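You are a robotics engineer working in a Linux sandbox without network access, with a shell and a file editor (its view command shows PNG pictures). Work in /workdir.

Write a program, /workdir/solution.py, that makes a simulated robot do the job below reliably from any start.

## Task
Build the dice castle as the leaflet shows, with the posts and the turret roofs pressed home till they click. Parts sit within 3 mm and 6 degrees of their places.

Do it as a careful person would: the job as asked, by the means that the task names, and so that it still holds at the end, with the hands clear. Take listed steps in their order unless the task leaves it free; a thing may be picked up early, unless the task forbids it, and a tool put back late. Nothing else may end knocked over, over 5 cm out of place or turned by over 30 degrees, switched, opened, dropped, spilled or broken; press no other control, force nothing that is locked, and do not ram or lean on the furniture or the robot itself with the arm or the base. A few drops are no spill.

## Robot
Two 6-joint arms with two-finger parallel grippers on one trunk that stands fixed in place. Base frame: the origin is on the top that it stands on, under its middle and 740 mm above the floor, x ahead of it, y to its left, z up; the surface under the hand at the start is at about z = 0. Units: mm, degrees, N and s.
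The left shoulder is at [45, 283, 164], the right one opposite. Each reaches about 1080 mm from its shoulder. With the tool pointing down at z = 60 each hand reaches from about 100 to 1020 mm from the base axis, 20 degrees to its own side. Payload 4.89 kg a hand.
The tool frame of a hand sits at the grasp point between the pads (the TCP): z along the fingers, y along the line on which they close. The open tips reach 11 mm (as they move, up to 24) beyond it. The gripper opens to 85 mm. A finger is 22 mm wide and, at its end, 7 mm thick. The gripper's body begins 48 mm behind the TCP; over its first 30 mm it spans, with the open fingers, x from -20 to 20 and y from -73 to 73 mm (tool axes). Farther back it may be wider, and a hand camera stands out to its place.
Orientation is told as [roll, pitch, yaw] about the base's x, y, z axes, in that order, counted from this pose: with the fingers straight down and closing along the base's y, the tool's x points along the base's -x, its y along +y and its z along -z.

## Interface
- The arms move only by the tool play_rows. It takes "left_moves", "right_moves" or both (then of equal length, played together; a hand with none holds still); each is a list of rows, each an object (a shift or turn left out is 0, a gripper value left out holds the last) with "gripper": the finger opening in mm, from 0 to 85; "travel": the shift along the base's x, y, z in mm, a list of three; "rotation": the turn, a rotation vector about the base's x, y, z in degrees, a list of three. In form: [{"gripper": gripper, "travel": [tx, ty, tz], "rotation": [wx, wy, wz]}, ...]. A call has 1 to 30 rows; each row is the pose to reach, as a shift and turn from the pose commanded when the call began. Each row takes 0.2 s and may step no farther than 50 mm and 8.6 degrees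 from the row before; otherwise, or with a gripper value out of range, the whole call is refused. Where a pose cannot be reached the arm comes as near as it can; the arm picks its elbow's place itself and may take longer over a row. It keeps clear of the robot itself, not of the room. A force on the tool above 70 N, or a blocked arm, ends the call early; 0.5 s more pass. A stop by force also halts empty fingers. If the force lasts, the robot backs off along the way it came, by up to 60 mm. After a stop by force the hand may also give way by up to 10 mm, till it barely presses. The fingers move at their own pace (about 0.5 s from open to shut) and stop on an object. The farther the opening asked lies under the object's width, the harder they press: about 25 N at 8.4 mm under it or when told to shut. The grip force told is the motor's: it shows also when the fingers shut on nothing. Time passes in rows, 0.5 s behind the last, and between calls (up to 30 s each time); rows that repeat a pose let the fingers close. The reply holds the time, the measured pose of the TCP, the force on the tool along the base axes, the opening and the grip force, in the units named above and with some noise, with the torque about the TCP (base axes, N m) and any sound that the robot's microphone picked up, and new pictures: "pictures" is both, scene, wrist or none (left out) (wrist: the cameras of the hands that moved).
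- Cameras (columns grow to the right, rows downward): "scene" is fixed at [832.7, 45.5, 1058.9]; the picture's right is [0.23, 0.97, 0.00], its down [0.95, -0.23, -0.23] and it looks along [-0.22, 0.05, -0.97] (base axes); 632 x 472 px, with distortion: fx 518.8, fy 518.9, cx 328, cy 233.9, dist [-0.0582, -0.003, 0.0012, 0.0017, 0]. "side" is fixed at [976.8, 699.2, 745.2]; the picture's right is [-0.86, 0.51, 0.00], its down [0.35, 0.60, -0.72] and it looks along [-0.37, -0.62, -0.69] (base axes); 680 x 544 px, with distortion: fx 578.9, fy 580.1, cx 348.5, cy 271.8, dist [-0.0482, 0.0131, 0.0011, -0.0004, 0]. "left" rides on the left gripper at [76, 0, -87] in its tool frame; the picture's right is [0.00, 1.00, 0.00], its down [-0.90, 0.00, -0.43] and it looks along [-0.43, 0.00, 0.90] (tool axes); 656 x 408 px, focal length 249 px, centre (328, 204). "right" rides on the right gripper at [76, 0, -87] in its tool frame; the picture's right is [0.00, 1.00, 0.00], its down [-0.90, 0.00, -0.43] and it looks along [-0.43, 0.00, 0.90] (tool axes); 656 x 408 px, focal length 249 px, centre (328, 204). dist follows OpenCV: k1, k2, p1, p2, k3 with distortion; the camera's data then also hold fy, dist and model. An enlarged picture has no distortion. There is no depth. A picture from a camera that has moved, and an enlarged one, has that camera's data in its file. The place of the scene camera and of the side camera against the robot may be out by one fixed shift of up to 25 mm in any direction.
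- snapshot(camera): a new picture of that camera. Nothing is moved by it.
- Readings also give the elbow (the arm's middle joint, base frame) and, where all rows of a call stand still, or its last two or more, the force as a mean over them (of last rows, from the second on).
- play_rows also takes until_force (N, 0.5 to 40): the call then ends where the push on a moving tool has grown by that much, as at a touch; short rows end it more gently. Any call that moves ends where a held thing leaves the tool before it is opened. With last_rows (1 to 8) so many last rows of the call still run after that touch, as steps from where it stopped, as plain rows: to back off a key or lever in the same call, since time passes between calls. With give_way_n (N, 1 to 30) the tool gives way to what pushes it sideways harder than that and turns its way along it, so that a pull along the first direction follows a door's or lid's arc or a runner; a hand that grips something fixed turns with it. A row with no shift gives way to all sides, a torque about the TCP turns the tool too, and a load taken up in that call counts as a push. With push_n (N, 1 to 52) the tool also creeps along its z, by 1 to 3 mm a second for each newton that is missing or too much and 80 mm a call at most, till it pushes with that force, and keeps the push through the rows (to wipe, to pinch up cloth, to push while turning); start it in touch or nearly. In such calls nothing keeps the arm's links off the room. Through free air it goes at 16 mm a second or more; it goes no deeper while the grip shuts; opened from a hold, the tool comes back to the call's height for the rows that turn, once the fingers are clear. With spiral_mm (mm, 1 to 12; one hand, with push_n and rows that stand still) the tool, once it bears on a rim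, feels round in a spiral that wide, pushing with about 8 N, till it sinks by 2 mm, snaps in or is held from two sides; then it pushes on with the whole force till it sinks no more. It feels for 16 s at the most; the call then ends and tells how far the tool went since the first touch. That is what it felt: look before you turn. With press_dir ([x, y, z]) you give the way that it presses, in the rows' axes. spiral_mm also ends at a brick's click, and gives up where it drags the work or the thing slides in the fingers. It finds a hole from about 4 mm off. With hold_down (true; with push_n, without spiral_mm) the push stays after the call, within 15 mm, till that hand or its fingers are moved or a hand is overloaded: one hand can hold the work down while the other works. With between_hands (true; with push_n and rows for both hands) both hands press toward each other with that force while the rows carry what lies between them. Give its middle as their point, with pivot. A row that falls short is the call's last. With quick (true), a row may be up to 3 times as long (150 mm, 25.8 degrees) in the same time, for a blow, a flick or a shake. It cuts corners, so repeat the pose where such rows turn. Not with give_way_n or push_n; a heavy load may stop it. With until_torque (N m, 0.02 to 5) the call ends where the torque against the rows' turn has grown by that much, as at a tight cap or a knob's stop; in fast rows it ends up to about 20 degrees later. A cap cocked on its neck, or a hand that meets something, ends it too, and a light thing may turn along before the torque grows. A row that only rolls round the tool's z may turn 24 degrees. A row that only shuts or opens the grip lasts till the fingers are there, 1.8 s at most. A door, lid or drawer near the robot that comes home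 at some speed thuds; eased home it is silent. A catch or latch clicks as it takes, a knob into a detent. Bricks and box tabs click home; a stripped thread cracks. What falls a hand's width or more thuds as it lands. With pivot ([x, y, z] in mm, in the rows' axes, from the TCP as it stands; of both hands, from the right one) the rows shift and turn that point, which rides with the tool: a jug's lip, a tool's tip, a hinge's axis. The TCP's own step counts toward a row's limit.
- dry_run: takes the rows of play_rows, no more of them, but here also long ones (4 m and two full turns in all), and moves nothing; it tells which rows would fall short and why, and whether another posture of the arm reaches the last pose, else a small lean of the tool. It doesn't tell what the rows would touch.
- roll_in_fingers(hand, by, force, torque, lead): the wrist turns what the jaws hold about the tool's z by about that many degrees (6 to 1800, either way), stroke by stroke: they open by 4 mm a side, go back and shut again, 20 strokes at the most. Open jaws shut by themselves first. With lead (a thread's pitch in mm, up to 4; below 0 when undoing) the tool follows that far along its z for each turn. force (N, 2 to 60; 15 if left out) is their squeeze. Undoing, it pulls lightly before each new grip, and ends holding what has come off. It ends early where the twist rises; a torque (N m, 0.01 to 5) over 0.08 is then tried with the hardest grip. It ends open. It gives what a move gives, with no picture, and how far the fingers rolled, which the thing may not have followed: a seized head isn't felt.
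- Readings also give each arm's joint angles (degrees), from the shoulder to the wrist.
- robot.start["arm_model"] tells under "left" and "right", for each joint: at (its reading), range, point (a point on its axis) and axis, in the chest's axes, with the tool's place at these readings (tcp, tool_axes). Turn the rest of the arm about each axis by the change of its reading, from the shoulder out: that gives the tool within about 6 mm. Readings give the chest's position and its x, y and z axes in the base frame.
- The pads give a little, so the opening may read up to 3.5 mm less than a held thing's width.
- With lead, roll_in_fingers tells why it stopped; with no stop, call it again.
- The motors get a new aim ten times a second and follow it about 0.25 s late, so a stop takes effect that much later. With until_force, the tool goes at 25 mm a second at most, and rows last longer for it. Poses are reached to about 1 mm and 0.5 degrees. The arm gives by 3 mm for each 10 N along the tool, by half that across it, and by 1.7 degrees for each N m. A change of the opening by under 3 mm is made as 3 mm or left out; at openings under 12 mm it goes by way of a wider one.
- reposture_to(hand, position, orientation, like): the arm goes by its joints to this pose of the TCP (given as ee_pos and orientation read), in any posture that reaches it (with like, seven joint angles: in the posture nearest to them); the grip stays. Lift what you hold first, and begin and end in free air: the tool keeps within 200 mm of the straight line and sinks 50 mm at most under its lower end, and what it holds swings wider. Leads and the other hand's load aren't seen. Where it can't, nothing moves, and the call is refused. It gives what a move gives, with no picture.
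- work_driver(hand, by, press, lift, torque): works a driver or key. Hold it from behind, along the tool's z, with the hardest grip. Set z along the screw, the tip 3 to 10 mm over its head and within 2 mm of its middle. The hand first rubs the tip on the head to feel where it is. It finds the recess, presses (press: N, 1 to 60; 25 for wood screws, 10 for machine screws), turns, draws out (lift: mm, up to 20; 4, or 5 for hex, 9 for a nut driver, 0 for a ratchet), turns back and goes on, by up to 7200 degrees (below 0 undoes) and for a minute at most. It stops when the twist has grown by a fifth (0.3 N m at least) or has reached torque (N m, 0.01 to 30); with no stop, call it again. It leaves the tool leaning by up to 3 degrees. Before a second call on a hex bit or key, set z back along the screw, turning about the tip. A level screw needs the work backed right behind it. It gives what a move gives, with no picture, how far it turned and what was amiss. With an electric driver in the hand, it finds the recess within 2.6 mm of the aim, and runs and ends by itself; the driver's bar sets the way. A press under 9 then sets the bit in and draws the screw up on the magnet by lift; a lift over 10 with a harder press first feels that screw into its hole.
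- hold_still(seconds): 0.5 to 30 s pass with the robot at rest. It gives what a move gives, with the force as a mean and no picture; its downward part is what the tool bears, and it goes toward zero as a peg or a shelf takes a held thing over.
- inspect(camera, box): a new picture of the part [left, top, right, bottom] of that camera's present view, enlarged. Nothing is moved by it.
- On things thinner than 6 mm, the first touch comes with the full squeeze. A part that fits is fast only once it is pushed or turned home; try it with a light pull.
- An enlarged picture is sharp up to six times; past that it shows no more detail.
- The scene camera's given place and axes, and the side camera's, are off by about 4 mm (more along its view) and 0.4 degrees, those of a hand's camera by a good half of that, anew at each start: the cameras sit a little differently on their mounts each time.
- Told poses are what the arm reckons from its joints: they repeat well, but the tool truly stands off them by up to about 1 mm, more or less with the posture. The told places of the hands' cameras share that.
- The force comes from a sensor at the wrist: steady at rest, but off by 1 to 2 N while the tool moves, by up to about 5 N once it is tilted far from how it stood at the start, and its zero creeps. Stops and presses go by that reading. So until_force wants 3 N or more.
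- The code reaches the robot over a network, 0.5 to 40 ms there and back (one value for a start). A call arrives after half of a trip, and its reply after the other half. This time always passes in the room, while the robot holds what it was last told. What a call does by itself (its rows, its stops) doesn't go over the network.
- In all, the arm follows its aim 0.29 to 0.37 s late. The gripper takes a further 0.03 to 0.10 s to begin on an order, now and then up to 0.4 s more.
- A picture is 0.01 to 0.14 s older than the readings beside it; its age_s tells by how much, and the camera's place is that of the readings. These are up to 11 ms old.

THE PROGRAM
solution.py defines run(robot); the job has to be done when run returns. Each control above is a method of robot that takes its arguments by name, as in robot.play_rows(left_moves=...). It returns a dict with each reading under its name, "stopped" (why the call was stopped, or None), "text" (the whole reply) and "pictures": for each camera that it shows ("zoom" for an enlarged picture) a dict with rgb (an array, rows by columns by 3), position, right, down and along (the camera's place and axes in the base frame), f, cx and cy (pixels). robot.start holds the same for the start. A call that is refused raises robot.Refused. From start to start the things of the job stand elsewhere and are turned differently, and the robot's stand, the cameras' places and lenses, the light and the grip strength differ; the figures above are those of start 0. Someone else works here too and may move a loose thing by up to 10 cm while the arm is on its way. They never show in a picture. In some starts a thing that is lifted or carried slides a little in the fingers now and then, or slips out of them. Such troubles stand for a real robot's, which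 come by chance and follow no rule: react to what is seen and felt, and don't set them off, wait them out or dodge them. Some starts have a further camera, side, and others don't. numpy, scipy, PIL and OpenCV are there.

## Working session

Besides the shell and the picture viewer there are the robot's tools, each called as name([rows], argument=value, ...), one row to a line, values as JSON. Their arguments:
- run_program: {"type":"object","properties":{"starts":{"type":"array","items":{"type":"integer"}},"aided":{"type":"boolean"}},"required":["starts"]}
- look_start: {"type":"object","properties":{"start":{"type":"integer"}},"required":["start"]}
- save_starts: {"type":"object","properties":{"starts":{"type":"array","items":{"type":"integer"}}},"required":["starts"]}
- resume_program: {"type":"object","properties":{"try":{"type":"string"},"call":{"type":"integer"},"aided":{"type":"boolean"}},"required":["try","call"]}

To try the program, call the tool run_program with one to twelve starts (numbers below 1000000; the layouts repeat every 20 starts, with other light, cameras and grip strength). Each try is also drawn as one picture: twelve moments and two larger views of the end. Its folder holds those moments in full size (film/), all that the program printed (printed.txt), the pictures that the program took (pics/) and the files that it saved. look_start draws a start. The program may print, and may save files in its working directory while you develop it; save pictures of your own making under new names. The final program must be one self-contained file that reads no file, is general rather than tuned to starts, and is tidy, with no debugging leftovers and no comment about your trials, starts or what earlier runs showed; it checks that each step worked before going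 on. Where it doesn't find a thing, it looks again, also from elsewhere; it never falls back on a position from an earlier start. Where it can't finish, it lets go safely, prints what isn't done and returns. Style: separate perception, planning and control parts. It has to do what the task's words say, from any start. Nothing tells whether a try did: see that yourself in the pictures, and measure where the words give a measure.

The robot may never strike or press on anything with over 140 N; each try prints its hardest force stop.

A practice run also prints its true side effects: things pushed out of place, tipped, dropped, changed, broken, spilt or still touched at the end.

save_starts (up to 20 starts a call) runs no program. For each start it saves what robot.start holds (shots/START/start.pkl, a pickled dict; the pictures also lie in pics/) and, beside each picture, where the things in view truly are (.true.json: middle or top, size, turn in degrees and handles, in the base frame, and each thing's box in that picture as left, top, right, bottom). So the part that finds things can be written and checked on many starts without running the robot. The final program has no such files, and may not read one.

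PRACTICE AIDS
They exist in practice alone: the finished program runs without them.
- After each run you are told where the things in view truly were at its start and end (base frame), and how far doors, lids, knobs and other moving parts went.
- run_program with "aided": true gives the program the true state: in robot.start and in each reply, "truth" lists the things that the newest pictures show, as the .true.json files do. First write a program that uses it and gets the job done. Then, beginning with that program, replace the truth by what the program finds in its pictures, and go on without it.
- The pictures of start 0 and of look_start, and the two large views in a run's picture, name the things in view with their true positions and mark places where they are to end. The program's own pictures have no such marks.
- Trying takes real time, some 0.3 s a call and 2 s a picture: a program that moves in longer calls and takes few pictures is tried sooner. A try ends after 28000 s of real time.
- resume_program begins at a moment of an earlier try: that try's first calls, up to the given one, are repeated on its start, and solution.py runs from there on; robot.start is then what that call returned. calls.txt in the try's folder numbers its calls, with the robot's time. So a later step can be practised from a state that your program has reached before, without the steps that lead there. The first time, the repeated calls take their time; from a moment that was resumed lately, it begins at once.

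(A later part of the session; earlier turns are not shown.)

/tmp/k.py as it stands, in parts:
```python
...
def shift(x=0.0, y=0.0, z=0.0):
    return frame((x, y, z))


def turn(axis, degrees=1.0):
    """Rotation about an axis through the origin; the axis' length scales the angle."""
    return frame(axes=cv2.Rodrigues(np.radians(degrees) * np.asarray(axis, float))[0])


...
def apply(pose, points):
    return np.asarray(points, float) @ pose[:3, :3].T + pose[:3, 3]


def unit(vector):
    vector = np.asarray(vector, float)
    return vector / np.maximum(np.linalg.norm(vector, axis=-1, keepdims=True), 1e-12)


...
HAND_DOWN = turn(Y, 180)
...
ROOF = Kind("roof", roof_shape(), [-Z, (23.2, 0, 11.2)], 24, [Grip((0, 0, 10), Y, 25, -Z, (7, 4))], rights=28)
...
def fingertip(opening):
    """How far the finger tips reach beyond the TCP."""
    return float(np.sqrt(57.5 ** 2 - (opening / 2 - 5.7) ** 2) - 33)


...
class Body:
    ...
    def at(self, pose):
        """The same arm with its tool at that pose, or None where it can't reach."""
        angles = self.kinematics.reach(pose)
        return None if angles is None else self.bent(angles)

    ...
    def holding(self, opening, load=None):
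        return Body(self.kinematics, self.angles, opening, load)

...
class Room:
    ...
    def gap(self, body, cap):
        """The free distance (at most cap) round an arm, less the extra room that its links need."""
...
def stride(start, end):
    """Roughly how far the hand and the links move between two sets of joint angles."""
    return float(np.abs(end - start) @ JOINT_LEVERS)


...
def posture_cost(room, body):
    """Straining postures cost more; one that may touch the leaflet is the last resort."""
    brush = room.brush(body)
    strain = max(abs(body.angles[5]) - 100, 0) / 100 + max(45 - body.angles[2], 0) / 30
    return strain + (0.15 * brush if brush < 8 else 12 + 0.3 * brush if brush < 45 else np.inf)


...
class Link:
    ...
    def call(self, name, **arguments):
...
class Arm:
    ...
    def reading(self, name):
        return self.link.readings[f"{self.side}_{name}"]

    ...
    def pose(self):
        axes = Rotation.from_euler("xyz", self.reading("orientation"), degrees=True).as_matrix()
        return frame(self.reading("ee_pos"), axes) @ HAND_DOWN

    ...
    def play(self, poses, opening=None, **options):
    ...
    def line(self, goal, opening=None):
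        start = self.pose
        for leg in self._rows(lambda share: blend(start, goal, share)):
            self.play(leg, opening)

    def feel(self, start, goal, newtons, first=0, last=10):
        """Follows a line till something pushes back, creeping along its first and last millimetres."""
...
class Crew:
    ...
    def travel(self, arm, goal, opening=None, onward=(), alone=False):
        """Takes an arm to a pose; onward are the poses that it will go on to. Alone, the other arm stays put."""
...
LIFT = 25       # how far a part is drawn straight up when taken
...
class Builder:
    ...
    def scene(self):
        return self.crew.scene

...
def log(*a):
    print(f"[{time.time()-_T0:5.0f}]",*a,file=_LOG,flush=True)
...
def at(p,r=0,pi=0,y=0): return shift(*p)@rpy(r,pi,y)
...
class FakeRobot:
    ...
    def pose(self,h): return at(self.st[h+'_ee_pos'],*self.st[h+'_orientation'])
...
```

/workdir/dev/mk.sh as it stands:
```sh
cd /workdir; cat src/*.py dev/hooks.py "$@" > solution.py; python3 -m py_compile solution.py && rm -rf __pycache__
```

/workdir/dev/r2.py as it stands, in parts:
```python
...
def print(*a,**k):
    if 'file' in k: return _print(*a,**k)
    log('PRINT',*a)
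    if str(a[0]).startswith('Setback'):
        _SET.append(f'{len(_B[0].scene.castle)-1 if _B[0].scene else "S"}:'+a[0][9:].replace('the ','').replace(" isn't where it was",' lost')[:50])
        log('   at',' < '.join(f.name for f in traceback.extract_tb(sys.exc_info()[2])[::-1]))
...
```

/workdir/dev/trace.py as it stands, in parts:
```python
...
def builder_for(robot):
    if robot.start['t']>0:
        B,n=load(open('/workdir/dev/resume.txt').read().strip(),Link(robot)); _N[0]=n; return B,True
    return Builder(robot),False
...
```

```bash
cd /workdir; cat > dev/r7.py <<'EOF'

def run(robot):
    B,resumed=builder_for(robot); crew=B.crew; sc=B.scene; link=crew.link
    link.clicks=4
    def press(arm,newtons):
        F=lambda: np.array(arm.reading('wrist_force'))
        ref=arm.pose[:3,3]
        def step(d,label,n=3):
            r=link.call('play_rows',**{arm.side+'_moves':[{'travel':[float(v) for v in d]}]*n})
            log(label,np.round(d,1),np.round(arm.pose[:3,3]-ref,1),np.round(F()-zero,1),'clicks',link.clicks)
        zero=arm.zero
        c0=link.clicks; full=0
        for i in range(24):
            f=F()-zero
            down=np.clip((newtons-f[2])*.4,0,2.5)
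            step(np.clip(f*.15,-.6,.6)*(1,1,0)-down*Z,'press')
            full+=f[2]>newtons-4
            if full>5 or link.clicks>c0 and full: break
        step(30*Z,'lift',1)
    def press_on_top(thing):
        corners = apply(thing.pose, thing.shape.vertices)
        top = corners[corners[:, 2] > corners[:, 2].max() - 0.5].mean(axis=0) + Z * fingertip(0)
        room, options = crew.scene.room(without=[thing]), []
        for arm, heading in itertools.product(crew.arms.values(), range(0, 360, 30)):
            body = arm.body.holding(0).at(shift(*top) @ turn(Z, heading) @ HAND_DOWN)
            if body and room.gap(body, 5) > 3:
                options.append((posture_cost(room, body) + stride(arm.body.angles, body.angles) / 700, arm, body.tool))
        _, arm, tool = min(options, key=lambda option: option[0])
        crew.travel(arm, shift(z=LIFT + 10) @ tool, 0, [tool])
        arm.line(shift(z=8)@tool); arm.play([arm.pose]*3); arm.zero=np.array(arm.reading('wrist_force'))
        arm.feel(shift(z=8) @ tool, shift(z=-6) @ tool, 3, last=16)
        log('arm',arm.side,'top',np.round(top,1))
        press(arm,30)
    for rep in range(2):
      for t in sc.castle:
        if t.kind is ROOF and link.clicks<8: press_on_top(t)
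    print('clicks',link.clicks)
EOF
echo /workdir/runs/012_start8/state_16.pkl > dev/resume.txt; sh dev/mk.sh dev/trace.py dev/r7.py
```

```text
(no output)
```

resume_program(try="012_start8", call=465)

```text
start 8: the program ran to its end; ended at 1172 s after 105 calls; force stops 0; side effects: none; picture: runs/016_start8/film.png
truly, at the start (base frame, mm): dice ramp middle [578.0, -106.0, 26.0], turned 90.0 degrees; battlement ring middle [622.0, 1.0, 19.0], turned -102.0 degrees; gate wall middle [501.0, 325.0, 56.0], turned 90.0 degrees; plain wall middle [501.0, 425.0, 56.0], turned 90.0 degrees; window wall middle [530.0, 509.0, 62.0], turned -180.0 degrees; window wall middle [530.0, 569.0, 62.0], turned -180.0 degrees; orange baffle middle [634.0, 325.0, 46.0], turned 90.0 degrees; yellow baffle middle [631.0, 435.0, 58.0], turned 90.0 degrees; banner middle [730.0, 335.0, 44.0], turned 90.0 degrees; banner middle [730.0, 435.0, 44.0], turned 90.0 degrees; corner post middle [500.0, 55.0, 71.0], turned 90.0 degrees; corner post middle [500.0, -10.0, 71.0], turned 90.0 degrees; corner post middle [500.0, -75.0, 71.0], turned 90.0 degrees; corner post middle [500.0, -140.0, 71.0], turned 90.0 degrees; turret roof middle [638.0, -95.0, 14.0], turned -179.0 degrees; turret roof middle [730.0, -5.0, 23.0], turned 90.0 degrees
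truly, at the end (base frame, mm): dice ramp middle [584.0, 184.0, 29.0], turned 90.0 degrees; battlement ring middle [585.0, 185.0, 145.0], turned -90.0 degrees; gate wall middle [620.0, 185.0, 70.0], turned 90.0 degrees; plain wall middle [548.0, 184.0, 70.0], turned 90.0 degrees; window wall middle [584.0, 148.0, 76.0], turned -180.0 degrees; window wall middle [584.0, 220.0, 76.0], turned -180.0 degrees; orange baffle middle [604.0, 184.0, 98.0], turned 90.0 degrees; yellow baffle middle [565.0, 185.0, 109.0], turned 90.0 degrees; banner middle [730.0, 335.0, 44.0], turned 90.0 degrees; banner middle [730.0, 435.0, 44.0], turned 90.0 degrees; corner post middle [620.0, 221.0, 75.0], turned 89.0 degrees; corner post middle [548.0, 221.0, 75.0], turned 90.0 degrees; corner post middle [549.0, 148.0, 75.0], turned 90.0 degrees; corner post middle [621.0, 149.0, 75.0], turned 92.0 degrees; turret roof middle [549.0, 149.0, 167.0], turned 174.0 degrees; turret roof middle [549.0, 221.0, 167.0], turned 95.0 degrees
clicks 4
```

```bash
cd /workdir; cat runs/016_start8/log.txt | cut -c9-170
```

```text
  #469 t1042.1 l {'until_force': 3} pos[546.3, 148.7, 207.2] F[-0.2, -0.2, 1.5] w0.0 stopped in row 5 (left hand): TOUCH 
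arm left top [546.5 148.7 207.4]
press [ 0.   0.  -2.5] [ 0.1  0.  -0.1] [-0.5  0.3  4.3] clicks 4
press [-0.1  0.  -2.5] [ 0.5 -0.2 -0.2] [-1.5  0.7 11. ] clicks 4
press [-0.2  0.1 -2.5] [ 0.1  0.1 -0.3] [-1.4 -0.8 15.1] clicks 4
press [-0.2 -0.1 -2.5] [ 0.4 -0.1 -0.4] [-1.9 -0.7 21.4] clicks 4
press [-0.3 -0.1 -2.5] [ 0.4 -0.5 -0.6] [-2.6  1.3 25.8] clicks 4
  #475 t1049.6 l {} pos[546.5, 148.4, 206.6] F[-1.7, -0.1, 30.8] w0.0 heard: snap 
press [-0.4  0.2 -1.7] [ 0.2 -0.3 -0.6] [-1.4  0.3 29.7] clicks 5
press [-0.2  0.  -0.1] [ 0.3 -0.3 -0.6] [-1.3  0.1 29.9] clicks 5
  #477 t1051.7 l {} pos[544.6, 149.2, 222.1] F[0.0, -0.3, 0.3] w0.0 heard: pop 
lift [ 0.  0. 30.] [-1.7  0.5 14.9] [ 0.3  0.1 -0.8] clicks 4
  #481 t1057.5 l {'until_force': 3} pos[547.0, 220.7, 207.1] F[-0.3, -0.4, 1.4] w0.0 stopped in row 6 (left hand): TOUCH 
arm left top [546.7 220.7 207.4]
press [ 0.1  0.  -2.5] [ 0.1  0.  -0.2] [ 0.4 -0.1  4.1] clicks 4
press [ 0.1 -0.  -2.5] [ 0.  -0.2 -0.4] [-0.3  0.6 10.8] clicks 4
press [-0.   0.1 -2.5] [ 0.9 -0.3 -0.8] [-1.4  0.7 15.6] clicks 4
  #485 t1062.6 l {} pos[547.9, 220.2, 206.3] F[-2.2, 0.4, 21.2] w0.0 heard: snap 
press [-0.2  0.1 -2.5] [ 0.9 -0.5 -0.8] [-1.4  0.8 20.2] clicks 5
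  #486 t1063.8 l {} pos[548.0, 220.5, 206.1] F[-2.8, -1.1, 27.7] w0.0 heard: pop 
press [-0.2  0.1 -2.5] [ 1.  -0.2 -1. ] [-2.  -0.7 26.7] clicks 4
  #487 t1065.1 l {} pos[547.8, 220.2, 206.2] F[-0.8, 0.7, 30.1] w0.0 heard: snap 
press [-0.3 -0.1 -1.3] [ 0.8 -0.5 -0.9] [ 0.   1.1 29.1] clicks 5
  #488 t1065.9 l {} pos[545.9, 220.7, 223.1] F[-0.3, -0.2, -0.2] w0.0 heard: pop 
lift [ 0.  0. 30.] [-1.1  0.  16. ] [ 0.5  0.2 -1.2] clicks 4
  #492 t1071.8 l {'until_force': 3} pos[618.3, 148.8, 206.8] F[-0.1, -0.2, 1.9] w0.0 stopped in row 5 (left hand): TOUCH 
arm left top [618.5 148.5 207.4]
press [ 0.   0.  -2.5] [ 0.1  0.  -0.1] [0.  0.1 4.7] clicks 4
press [ 0.   0.  -2.5] [ 0.5 -0.1 -0.2] [-0.3  0.6 11.1] clicks 4
press [-0.   0.1 -2.5] [ 1.2 -0.2 -0.2] [-0.5  0.5 15.3] clicks 4
press [-0.1  0.1 -2.5] [ 1.1  0.1 -0.3] [-0.5 -0.5 21.1] clicks 4
press [-0.1 -0.1 -2.5] [ 1.5 -0.4 -0.4] [-0.6  0.8 24.6] clicks 4
press [-0.1  0.1 -2.2] [ 1.1 -0.1 -0.5] [-1.2  0.6 28.5] clicks 4
press [-0.2  0.1 -0.6] [ 0.9  0.1 -0.5] [-1.2  0.2 30.6] clicks 4
press [-0.2  0.   0. ] [ 1.   0.1 -0.5] [-1.   0.6 30.4] clicks 4
press [-0.2  0.1  0. ] [ 1.   0.1 -0.4] [-0.8  0.7 30.2] clicks 4
press [-0.1  0.1  0. ] [ 1.   0.1 -0.5] [-1.2  0.6 30.3] clicks 4
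press [-0.2  0.1  0. ] [ 1.   0.1 -0.4] [-1.5  0.7 29.9] clicks 4
press [-0.2  0.1 -0. ] [ 1.   0.2 -0.4] [-1.   0.7 29.9] clicks 4
lift [ 0.  0. 30.] [-1.   0.8 14.9] [ 0.1 -0.1 -0.4] clicks 4
  #509 t1093.5 l {'until_force': 3} pos[619.1, 220.3, 206.6] F[-0.2, -0.2, 1.4] w0.0 stopped in row 6 (left hand): TOUCH 
arm left top [618.7 220.5 207.4]
press [-0.   0.  -2.5] [-0.1  0.  -0.1] [-0.5  0.8  4.1] clicks 4
press [-0.1  0.1 -2.5] [-0.2  0.  -0.2] [ 0.3  1.1 10.5] clicks 4
  #512 t1097.3 l {} pos[619.4, 220.4, 206.4] F[-0.8, -0.3, 15.7] w0.0 heard: snap 
press [ 0.   0.2 -2.5] [ 0.3  0.1 -0.2] [-0.9  0.2 14.9] clicks 5
  #513 t1098.5 l {} pos[619.4, 220.8, 206.2] F[-1.0, -1.0, 21.6] w0.0 heard: pop 
press [-0.1  0.  -2.5] [ 0.3  0.5 -0.4] [-1.1 -0.5 20.8] clicks 4
press [-0.2 -0.1 -2.5] [ 0.8  0.  -0.3] [-1.8  0.4 25.2] clicks 4
  #515 t1101.1 l {} pos[619.5, 220.5, 206.3] F[-0.6, -0.9, 30.6] w0.0 heard: snap 
press [-0.3  0.1 -1.9] [ 0.4  0.2 -0.3] [-0.7 -0.4 29.8] clicks 5
press [-0.1 -0.1 -0.1] [ 0.5  0.2 -0.3] [-0.7 -0.3 29.7] clicks 5
  #517 t1103.2 l {} pos[617.1, 220.2, 221.8] F[-0.4, -0.8, 0.1] w0.0 heard: pop 
lift [ 0.  0. 30.] [-2.  -0.1 15.2] [-0.5 -0.3 -0.7] clicks 4
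  #521 t1109.3 l {'until_force': 3} pos[546.3, 148.9, 207.1] F[-0.3, -0.2, 0.7] w0.0 stopped in row 5 (left hand): TOUCH 
arm left top [546.5 148.7 207.4]
press [-0.  -0.  -2.5] [ 0.2  0.  -0.1] [-0.7  0.2  3.7] clicks 4
press [-0.1  0.  -2.5] [ 0.  -0.2 -0.2] [-1.   0.6 10.6] clicks 4
press [-0.2  0.1 -2.5] [ 0.5  0.1 -0.2] [-2.1 -0.6 15. ] clicks 4
press [-0.3 -0.1 -2.5] [ 0.9 -0.1 -0.7] [-2.3  0.8 21.1] clicks 4
  #526 t1115.5 l {} pos[547.1, 149.0, 206.3] F[-0.6, 0.0, 26.1] w0.0 heard: snap 
press [-0.3  0.1 -2.5] [ 0.8  0.1 -0.8] [-0.4  0.  25.4] clicks 5
press [-0.1  0.  -1.8] [ 0.8  0.1 -0.8] [-0.8  0.1 30. ] clicks 5
press [-0.1  0.   0. ] [ 0.8  0.1 -0.8] [-0.7 -0.1 29.7] clicks 5
  #529 t1118.9 l {} pos[545.1, 149.4, 222.1] F[-0.1, 0.1, 0.2] w0.0 heard: pop 
lift [ 0.  0. 30.] [-1.2  0.5 15. ] [ 0.1  0.1 -0.5] clicks 4
  #533 t1125.0 l {'until_force': 3} pos[547.0, 220.4, 207.0] F[0.0, -0.5, 1.0] w0.0 stopped in row 6 (left hand): TOUCH 
arm left top [546.7 220.7 207.4]
press [ 0.   0.  -2.5] [-0.1  0.  -0.2] [0.5 0.4 4. ] clicks 4
press [ 0.1  0.1 -2.5] [ 0.4  0.  -0.4] [-1.2  0.6 11.1] clicks 4
press [-0.2  0.1 -2.5] [ 0.1 -0.1 -0.6] [-0.9  1.1 15.4] clicks 4
  #537 t1130.0 l {} pos[547.1, 220.7, 206.5] F[-0.9, -1.6, 20.7] w0.0 heard: snap 
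press [-0.1  0.2 -2.5] [ 0.1  0.3 -0.5] [-0.7 -1.  20.1] clicks 5
  #538 t1131.2 l {} pos[547.3, 220.5, 206.3] F[-2.4, 0.3, 27.2] w0.0 heard: pop 
press [-0.1 -0.2 -2.5] [ 0.3  0.1 -0.7] [-2.2  0.9 26.6] clicks 4
press [-0.3  0.1 -1.4] [ 0.5  0.4 -0.7] [-2.  -0.8 29.1] clicks 4
  #540 t1133.7 l {} pos[547.2, 220.7, 206.3] F[-0.1, -0.7, 31.7] w0.0 heard: snap 
press [-0.3 -0.1 -0.4] [ 0.2  0.3 -0.7] [ 0.1 -0.1 31.1] clicks 5
  #541 t1134.6 l {} pos[545.2, 220.5, 222.5] F[0.1, 0.1, -0.5] w0.0 heard: pop 
lift [ 0.  0. 30.] [-1.8  0.1 15.5] [ 0.3  0.7 -1.1] clicks 4
  #545 t1140.5 l {'until_force': 3} pos[618.3, 148.8, 207.0] F[-0.1, -0.4, 1.4] w0.0 stopped in row 6 (left hand): TOUCH 
arm left top [618.5 148.5 207.4]
press [ 0.1 -0.  -2.5] [ 0.9  0.2 -0.4] [0.  0.2 4.4] clicks 4
press [ 0.   0.  -2.5] [ 1.1  0.1 -0.5] [-0.5  0.7 10.7] clicks 4
press [-0.1  0.1 -2.5] [ 0.8 -0.1 -0.6] [-0.8  0.6 14.9] clicks 4
press [-0.1  0.1 -2.5] [ 0.8  0.5 -0.7] [-1.1  0.1 20.7] clicks 4
press [-0.2  0.  -2.5] [ 1.3  0.1 -0.7] [-1.   0.7 24.7] clicks 4
press [-0.2  0.1 -2.1] [ 2.4  0.3 -0.5] [-1.1  0.3 28.5] clicks 4
press [-0.2  0.  -0.6] [ 2.3  0.5 -0.6] [-1.   0.1 30.5] clicks 4
press [-0.2  0.   0. ] [ 2.4  0.5 -0.5] [-0.9  0.  30.5] clicks 4
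press [-0.1  0.   0. ] [ 1.8  0.2 -0.6] [-0.9  0.4 30.5] clicks 4
press [-0.1  0.1  0. ] [ 1.8  0.2 -0.6] [-0.6  0.5 30.4] clicks 4
press [-0.1  0.1  0. ] [ 1.8  0.2 -0.6] [-0.7  0.7 30.3] clicks 4
press [-0.1  0.1  0. ] [ 1.8  0.2 -0.6] [-0.7  0.6 30.2] clicks 4
lift [ 0.  0. 30.] [-0.2  0.7 14.5] [-0.3  0.2 -0.5] clicks 4
  #562 t1162.3 l {'until_force': 3} pos[619.6, 221.2, 206.9] F[-0.1, -0.6, 1.1] w0.0 stopped in row 6 (left hand): TOUCH 
arm left top [618.7 220.5 207.4]
press [-0.1 -0.  -2.5] [0.2 0.  0. ] [-0.6 -0.1  3.8] clicks 4
press [-0.1 -0.  -2.5] [-0.1 -0.1 -0.2] [-1.1  0.5 10.2] clicks 4
  #565 t1166.0 l {} pos[619.7, 221.0, 206.8] F[-0.6, 0.3, 15.4] w0.0 heard: snap 
press [-0.2  0.1 -2.5] [ 0.1 -0.2 -0.1] [-0.9  0.8 14.4] clicks 5
  #566 t1167.3 l {} pos[620.1, 220.9, 206.6] F[-1.0, 0.1, 21.5] w0.0 heard: pop 
press [-0.1  0.1 -2.5] [ 0.5 -0.3 -0.3] [-1.3  0.6 20.5] clicks 4
  #567 t1168.5 l {} pos[619.8, 221.1, 206.6] F[-0.5, -1.3, 26.2] w0.0 heard: snap 
press [-0.2  0.1 -2.5] [ 0.2 -0.1 -0.3] [-0.8 -0.8 25.2] clicks 5
press [-0.1 -0.1 -1.9] [ 0.3 -0.5 -0.4] [-1.2  0.7 29.2] clicks 5
press [-0.2  0.1 -0.3] [ 0.3 -0.5 -0.4] [-1.2  0.6 29.2] clicks 5
  #570 t1171.9 l {} pos[617.8, 221.0, 221.6] F[0.2, -0.8, 0.2] w0.0 heard: pop 
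lift [ 0.  0. 30.] [-1.8 -0.2 14.7] [-0.1 -0.3 -0.8] clicks 4
```

```bash
cd /workdir; python3 - <<'EOF'
s=open('dev/r7.py').read()
a=s.index("        c0=link.clicks; full=0"); b=s.index("    def press_on_top")
s=s[:a]+'''        c0=link.clicks; full=0; acc=np.zeros(3)
        out=unit((ref-arm.body.centres[0])*(1,1,0))
        for i in range(24):
            f=F()-zero
            down=np.clip((newtons-f[2])*.45,0,4)
            d=np.clip(f*.2,-.6,.6)*(1,1,0)-down*(Z+.12*out); acc+=d
            step(d,'press'); f=F()-zero
            full+=f[2]>newtons-4
            if full>5 or (link.clicks>c0 and np.hypot(*f[:2])<1.2): break
        give=arm.pose[:3,3]-ref-acc
        log('give',np.round(give,1),'out',np.round(out,2))
        if MODE[0]%2==0: step(give*min(3,48/np.linalg.norm(give)),'lift',1)
        else:
            r=link.call('play_rows',**{arm.side+'_moves':[{'travel':(unit(give)*120).tolist()}]},quick=True); log('quick lift clicks',link.clicks)
'''+s[b:]
s=s.replace("        press(arm,30)","        press(arm,24)").replace("for rep in range(2):","for rep in range(4):\n      MODE[0]=rep").replace("def run(robot):","MODE=[0]\ndef run(robot):")
open('dev/r7.py','w').write(s)
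EOF
sh dev/mk.sh dev/trace.py dev/r7.py;  grep -n "STATE\|heard" runs/012_start5/log.txt | cut -c1-220 | tail -32
```

```text
35:[  159]   #75 t196.2 l {'push_n': 32, 'press_dir': [0, 0, -1]} pos[546.1, -1.4, 131.9] F[-5.9, 0.7, 30.5] w16.1 heard: snap 
42:[  163] STATE 2 call 80 t 200.5
56:[  187]   #97 t240.8 r {'push_n': 32, 'press_dir': [0, 0, -1]} pos[548.3, 71.4, 123.5] F[-1.9, -2.7, 19.7] w16.1 heard: snap 
63:[  190] STATE 3 call 102 t 245.2
77:[  211]   #119 t283.8 l {'push_n': 32, 'press_dir': [0, 0, -1]} pos[619.1, -1.4, 129.5] F[-4.9, 2.5, 29.8] w16.1 heard: snap 
84:[  215] STATE 4 call 124 t 288.1
98:[  234]   #139 t315.4 l {'push_n': 32, 'press_dir': [0, 0, -1]} pos[618.8, 71.1, 127.2] F[-2.0, -1.3, 23.6] w16.1 heard: snap 
105:[  238] STATE 5 call 144 t 319.8
124:[  262] STATE 6 call 162 t 354.8
143:[  288] STATE 7 call 181 t 393.9
162:[  317] STATE 8 call 200 t 435.6
181:[  346] STATE 9 call 219 t 478.7
200:[  370] STATE 10 call 238 t 520.8
219:[  394] STATE 11 call 257 t 557.8
239:[  429] STATE 12 call 284 t 620.5
254:[  461]   #307 t676.6 r {'push_n': 32, 'press_dir': [0, 0, -1]} pos[547.8, -0.8, 173.2] F[-5.5, -4.7, 31.8] w23.5 heard: snap 
261:[  469] STATE 13 call 312 t 680.9
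281:[  531]   #351 t787.4 r {'push_n': 32, 'press_dir': [0, 0, -1]} pos[548.8, 72.3, 173.2] F[-3.9, -3.3, 30.5] w24.4 heard: snap, pop, pop, pop 
283:[  534]   #353 t790.2 r {} pos[548.4, 71.8, 172.1] F[-0.2, -0.5, 0.1] w38.7 heard: snap, snap 
289:[  543]   #360 t804.1 r {'push_n': 38, 'press_dir': [0, 0, -1]} pos[546.9, 72.0, 205.7] F[-3.3, -2.2, 37.0] w0.0 heard: pop, pop 
299:[  558] STATE 14 call 373 t 827.2
318:[  612]   #414 t936.8 l {'until_force': 6} pos[618.0, 0.5, 177.2] F[0.9, -0.3, 1.5] w24.4 heard: pop / stopped in row 11 (left hand): TOUCH 
319:[  614]   #415 t939.1 l {'push_n': 32, 'press_dir': [0, 0, -1]} pos[619.0, -0.4, 175.0] F[-3.2, 2.9, 31.3] w24.4 heard: snap, snap 
326:[  626]   #424 t957.9 l {'push_n': 38, 'press_dir': [0, 0, -1]} pos[620.2, -1.8, 206.4] F[-0.4, 0.2, 37.9] w0.0 heard: pop 
336:[  639] STATE 15 call 439 t 985.4
356:[  698]   #479 t1096.9 r {'push_n': 32, 'press_dir': [0, 0, -1]} pos[620.8, 71.5, 174.1] F[-6.7, -4.2, 30.7] w24.4 heard: snap, snap 
363:[  713]   #489 t1117.3 r {'push_n': 38, 'press_dir': [0, 0, -1]} pos[620.3, 72.3, 205.8] F[-1.6, -1.2, 37.4] w0.0 heard: pop 
373:[  729] STATE 16 call 502 t 1142.3
420:[  795] STATE 17 call 547 t 1202.2
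452:[  849] STATE 17a1 call 580 t 1246.1
464:[  860] STATE 17a2 call 588 t 1258.1
488:[  904] STATE 18 call 609 t 1284.2
```

resume_program(try="012_start8", call=465)

```text
start 8: the program ran to its end; ended at 1153 s after 89 calls; force stops 0; side effects: none; picture: runs/017_start8/film.png
truly, at the start (base frame, mm): dice ramp middle [578.0, -106.0, 26.0], turned 90.0 degrees; battlement ring middle [622.0, 1.0, 19.0], turned -102.0 degrees; gate wall middle [501.0, 325.0, 56.0], turned 90.0 degrees; plain wall middle [501.0, 425.0, 56.0], turned 90.0 degrees; window wall middle [530.0, 509.0, 62.0], turned -180.0 degrees; window wall middle [530.0, 569.0, 62.0], turned -180.0 degrees; orange baffle middle [634.0, 325.0, 46.0], turned 90.0 degrees; yellow baffle middle [631.0, 435.0, 58.0], turned 90.0 degrees; banner middle [730.0, 335.0, 44.0], turned 90.0 degrees; banner middle [730.0, 435.0, 44.0], turned 90.0 degrees; corner post middle [500.0, 55.0, 71.0], turned 90.0 degrees; corner post middle [500.0, -10.0, 71.0], turned 90.0 degrees; corner post middle [500.0, -75.0, 71.0], turned 90.0 degrees; corner post middle [500.0, -140.0, 71.0], turned 90.0 degrees; turret roof middle [638.0, -95.0, 14.0], turned -179.0 degrees; turret roof middle [730.0, -5.0, 23.0], turned 90.0 degrees
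truly, at the end (base frame, mm): dice ramp middle [583.0, 185.0, 29.0], turned 90.0 degrees; battlement ring middle [583.0, 185.0, 145.0], turned -90.0 degrees; gate wall middle [620.0, 185.0, 70.0], turned 90.0 degrees; plain wall middle [548.0, 184.0, 70.0], turned 90.0 degrees; window wall middle [584.0, 148.0, 76.0], turned -180.0 degrees; window wall middle [584.0, 221.0, 76.0], turned 180.0 degrees; orange baffle middle [603.0, 185.0, 98.0], turned 90.0 degrees; yellow baffle middle [564.0, 185.0, 109.0], turned 90.0 degrees; banner middle [730.0, 335.0, 44.0], turned 90.0 degrees; banner middle [730.0, 435.0, 44.0], turned 90.0 degrees; corner post middle [620.0, 221.0, 75.0], turned 90.0 degrees; corner post middle [548.0, 221.0, 75.0], turned 90.0 degrees; corner post middle [548.0, 149.0, 75.0], turned 90.0 degrees; corner post middle [620.0, 149.0, 75.0], turned 92.0 degrees; turret roof middle [547.0, 149.0, 167.0], turned 174.0 degrees; turret roof middle [547.0, 221.0, 167.0], turned 95.0 degrees
clicks 8
```

```bash
cd /workdir; cat runs/017_start8/log.txt | grep -v "  #" | cut -c9-170
```

```text
arm left top [546.5 148.7 207.4]
press [-0.4  0.2 -4. ] [ 0.5 -0.2 -0.2] [-0.6  0.9  8.9] clicks 4
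press [-0.6  0.3 -4. ] [ 0.2  0.1 -0.3] [-0.8 -0.3 17. ] clicks 4
press [-0.5  0.1 -3.2] [ 0.1  0.2 -0.4] [ 0.4  0.  22.8] clicks 5
give [ 1.6 -0.4 10.7] out [ 0.94 -0.34  0.  ]
lift [ 4.7 -1.1 32.2] [ 3.6 -0.4 20.5] [-0.3  0.3 -1.2] clicks 5
arm left top [546.7 220.7 207.4]
press [-0.6  0.1 -4. ] [-0.3  0.5 -0.2] [ 0.2 -0.5  8.5] clicks 5
press [-0.4  0.  -4. ] [-0.2  0.1 -0.3] [-1.4 -0.2 17.9] clicks 6
press [-0.6  0.  -2.7] [-0.2  0.4 -0.4] [-2.  -1.1 22.5] clicks 5
press [-0.5 -0.2 -0.7] [-0.4  0.  -0.4] [-0.1  0.7 25. ] clicks 6
give [ 1.7  0.  11. ] out [ 0.98 -0.22  0.  ]
lift [ 5.   0.1 33.1] [ 2.9  0.5 21.1] [-0.3  0.4 -1.2] clicks 5
arm left top [618.5 148.5 207.4]
press [-0.5  0.1 -4. ] [-0.2 -0.1 -0.3] [0.  0.2 8.5] clicks 5
press [-0.5  0.2 -4. ] [-0.2 -0.2 -0.3] [-0.9  0.2 16.2] clicks 5
press [-0.6  0.2 -3.5] [ 0.   0.4 -0.5] [-1.2 -0.2 21.5] clicks 5
press [-0.4  0.  -1.1] [-0.2  0.5 -0.5] [-0.2 -0.6 23.9] clicks 6
give [ 1.7  0.  12.1] out [ 0.95 -0.31  0.  ]
lift [ 5.1  0.1 36.4] [ 2.9  0.8 23.8] [ 0.1 -0.2 -0.6] clicks 6
arm left top [618.7 220.5 207.4]
press [-0.5  0.1 -4. ] [ 0.5  0.  -0.2] [-0.9  0.2  8.6] clicks 6
press [-0.7  0.1 -4. ] [-0.2  0.2 -0.3] [ 0.7 -1.2 16.7] clicks 7
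press [-0.2 -0.2 -3.3] [ 0.  -0.3 -0.4] [ 0.1  0.7 23.3] clicks 7
give [ 1.4 -0.3 10.9] out [ 0.98 -0.19  0.  ]
lift [ 4.2 -1.  32.7] [ 2.4 -0.9 20.8] [ 0.2  0.  -0.2] clicks 7
arm left top [546.5 148.7 207.4]
press [-0.6  0.2 -4. ] [-0.3 -0.1 -0.1] [0.1 0.4 8.5] clicks 7
press [-0.4  0.2 -4. ] [-0.4  0.2 -0.3] [-0.2 -0.6 17.4] clicks 7
press [-0.4  0.  -3. ] [-0.2  0.1 -0.4] [-1.8 -0.3 24.6] clicks 7
press [-0.4 -0.1  0. ] [-0.1  0.1 -0.4] [-1.5 -0.4 24.2] clicks 7
press [-0.3 -0.1  0. ] [-0.4 -0.4 -0.4] [-0.2  0.6 24.4] clicks 7
press [-0.   0.1  0. ] [-0.5 -0.1 -0.4] [ 0.3  0.2 23.6] clicks 7
press [ 0.   0.  -0.2] [-0.5 -0.1 -0.4] [ 0.2  0.1 24. ] clicks 7
press [0. 0. 0.] [-0.6  0.  -0.4] [ 0.3  0.2 24. ] clicks 7
give [ 1.4 -0.5 10.7] out [ 0.94 -0.34  0.  ]
quick lift clicks 6
arm left top [546.7 220.7 207.4]
press [-0.3  0.1 -4. ] [-0.4 -0.1 -0.3] [1.7 0.2 8.8] clicks 6
press [-0.1  0.1 -4. ] [-0.2 -0.2 -0.5] [ 0.3  0.8 18.6] clicks 7
give [ 0.2 -0.4  7.5] out [ 0.98 -0.22  0.  ]
quick lift clicks 7
arm left top [618.5 148.5 207.4]
press [-0.5  0.2 -4. ] [-0.2  0.2 -0.2] [ 0.5 -1.1  7.2] clicks 7
press [-0.4 -0.1 -4. ] [ 0.   0.1 -0.4] [-0.8 -0.8 16.4] clicks 7
press [-0.6 -0.  -3.4] [-0.2 -0.3 -0.5] [-0.5  0.9 21.8] clicks 7
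press [-0.2  0.2 -1. ] [-0.2 -0.3 -0.7] [-0.4  0.2 23.7] clicks 7
press [-0.1  0.  -0.1] [-0.2 -0.3 -0.7] [-0.4  0.3 23.8] clicks 7
press [-0.1  0.1 -0.1] [-0.2 -0.3 -0.7] [-0.4  0.2 23.7] clicks 7
press [-0.1  0.  -0.1] [-0.2 -0.3 -0.7] [-0.4  0.2 23.7] clicks 7
press [-0.1  0.  -0.1] [-0.2 -0.3 -0.7] [-0.2  0.3 23.5] clicks 7
give [ 1.8 -0.9 12.2] out [ 0.95 -0.31  0.  ]
quick lift clicks 7
arm left top [618.7 220.5 207.4]
press [-0.6  0.1 -4. ] [-0.2  0.  -0.3] [0.9 0.4 8. ] clicks 7
press [-0.3  0.2 -4. ] [-0.2  0.4 -0.5] [-0.2 -0.9 16.7] clicks 7
press [-0.4 -0.1 -3.3] [ 0.2  0.3 -0.6] [-1.1 -0.2 23.1] clicks 7
press [-0.3 -0.  -0.4] [-0.2  0.5 -0.6] [ 0.7 -0.7 23.2] clicks 7
press [ 0.1 -0.1 -0.4] [-0.2  0.5 -0.6] [ 0.6 -0.7 23.3] clicks 7
press [ 0.1 -0.1 -0.3] [ 0.2  0.2 -0.6] [-1.4 -0.2 25.6] clicks 6
press [-0.3 -0.   0. ] [ 0.   0.4 -0.5] [ 0.2 -0.9 25.7] clicks 7
press [ 0.  -0.2  0. ] [-0.1  0.1 -0.6] [ 0.3  0.4 25.6] clicks 7
give [ 1.5  0.4 11.8] out [ 0.98 -0.19  0.  ]
quick lift clicks 7
arm left top [546.5 148.7 207.4]
press [-0.5  0.2 -4. ] [-0.3 -0.1 -0.3] [0.4 0.8 9. ] clicks 7
press [-0.4  0.3 -4. ] [-0.3  0.1 -0.4] [-0.2 -0.8 16. ] clicks 7
press [-0.4 -0.  -3.6] [ 0.   0.2 -0.4] [-1.8 -0.3 24.9] clicks 8
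press [-0.4 -0.1  0. ] [-0.3  0.2 -0.5] [-0.4 -0.3 24.6] clicks 8
give [ 1.3 -0.3 11.1] out [ 0.94 -0.34  0.  ]
lift [ 4.  -0.9 33.3] [ 2.2 -0.9 21.6] [ 0.   0.4 -0.6] clicks 8
```

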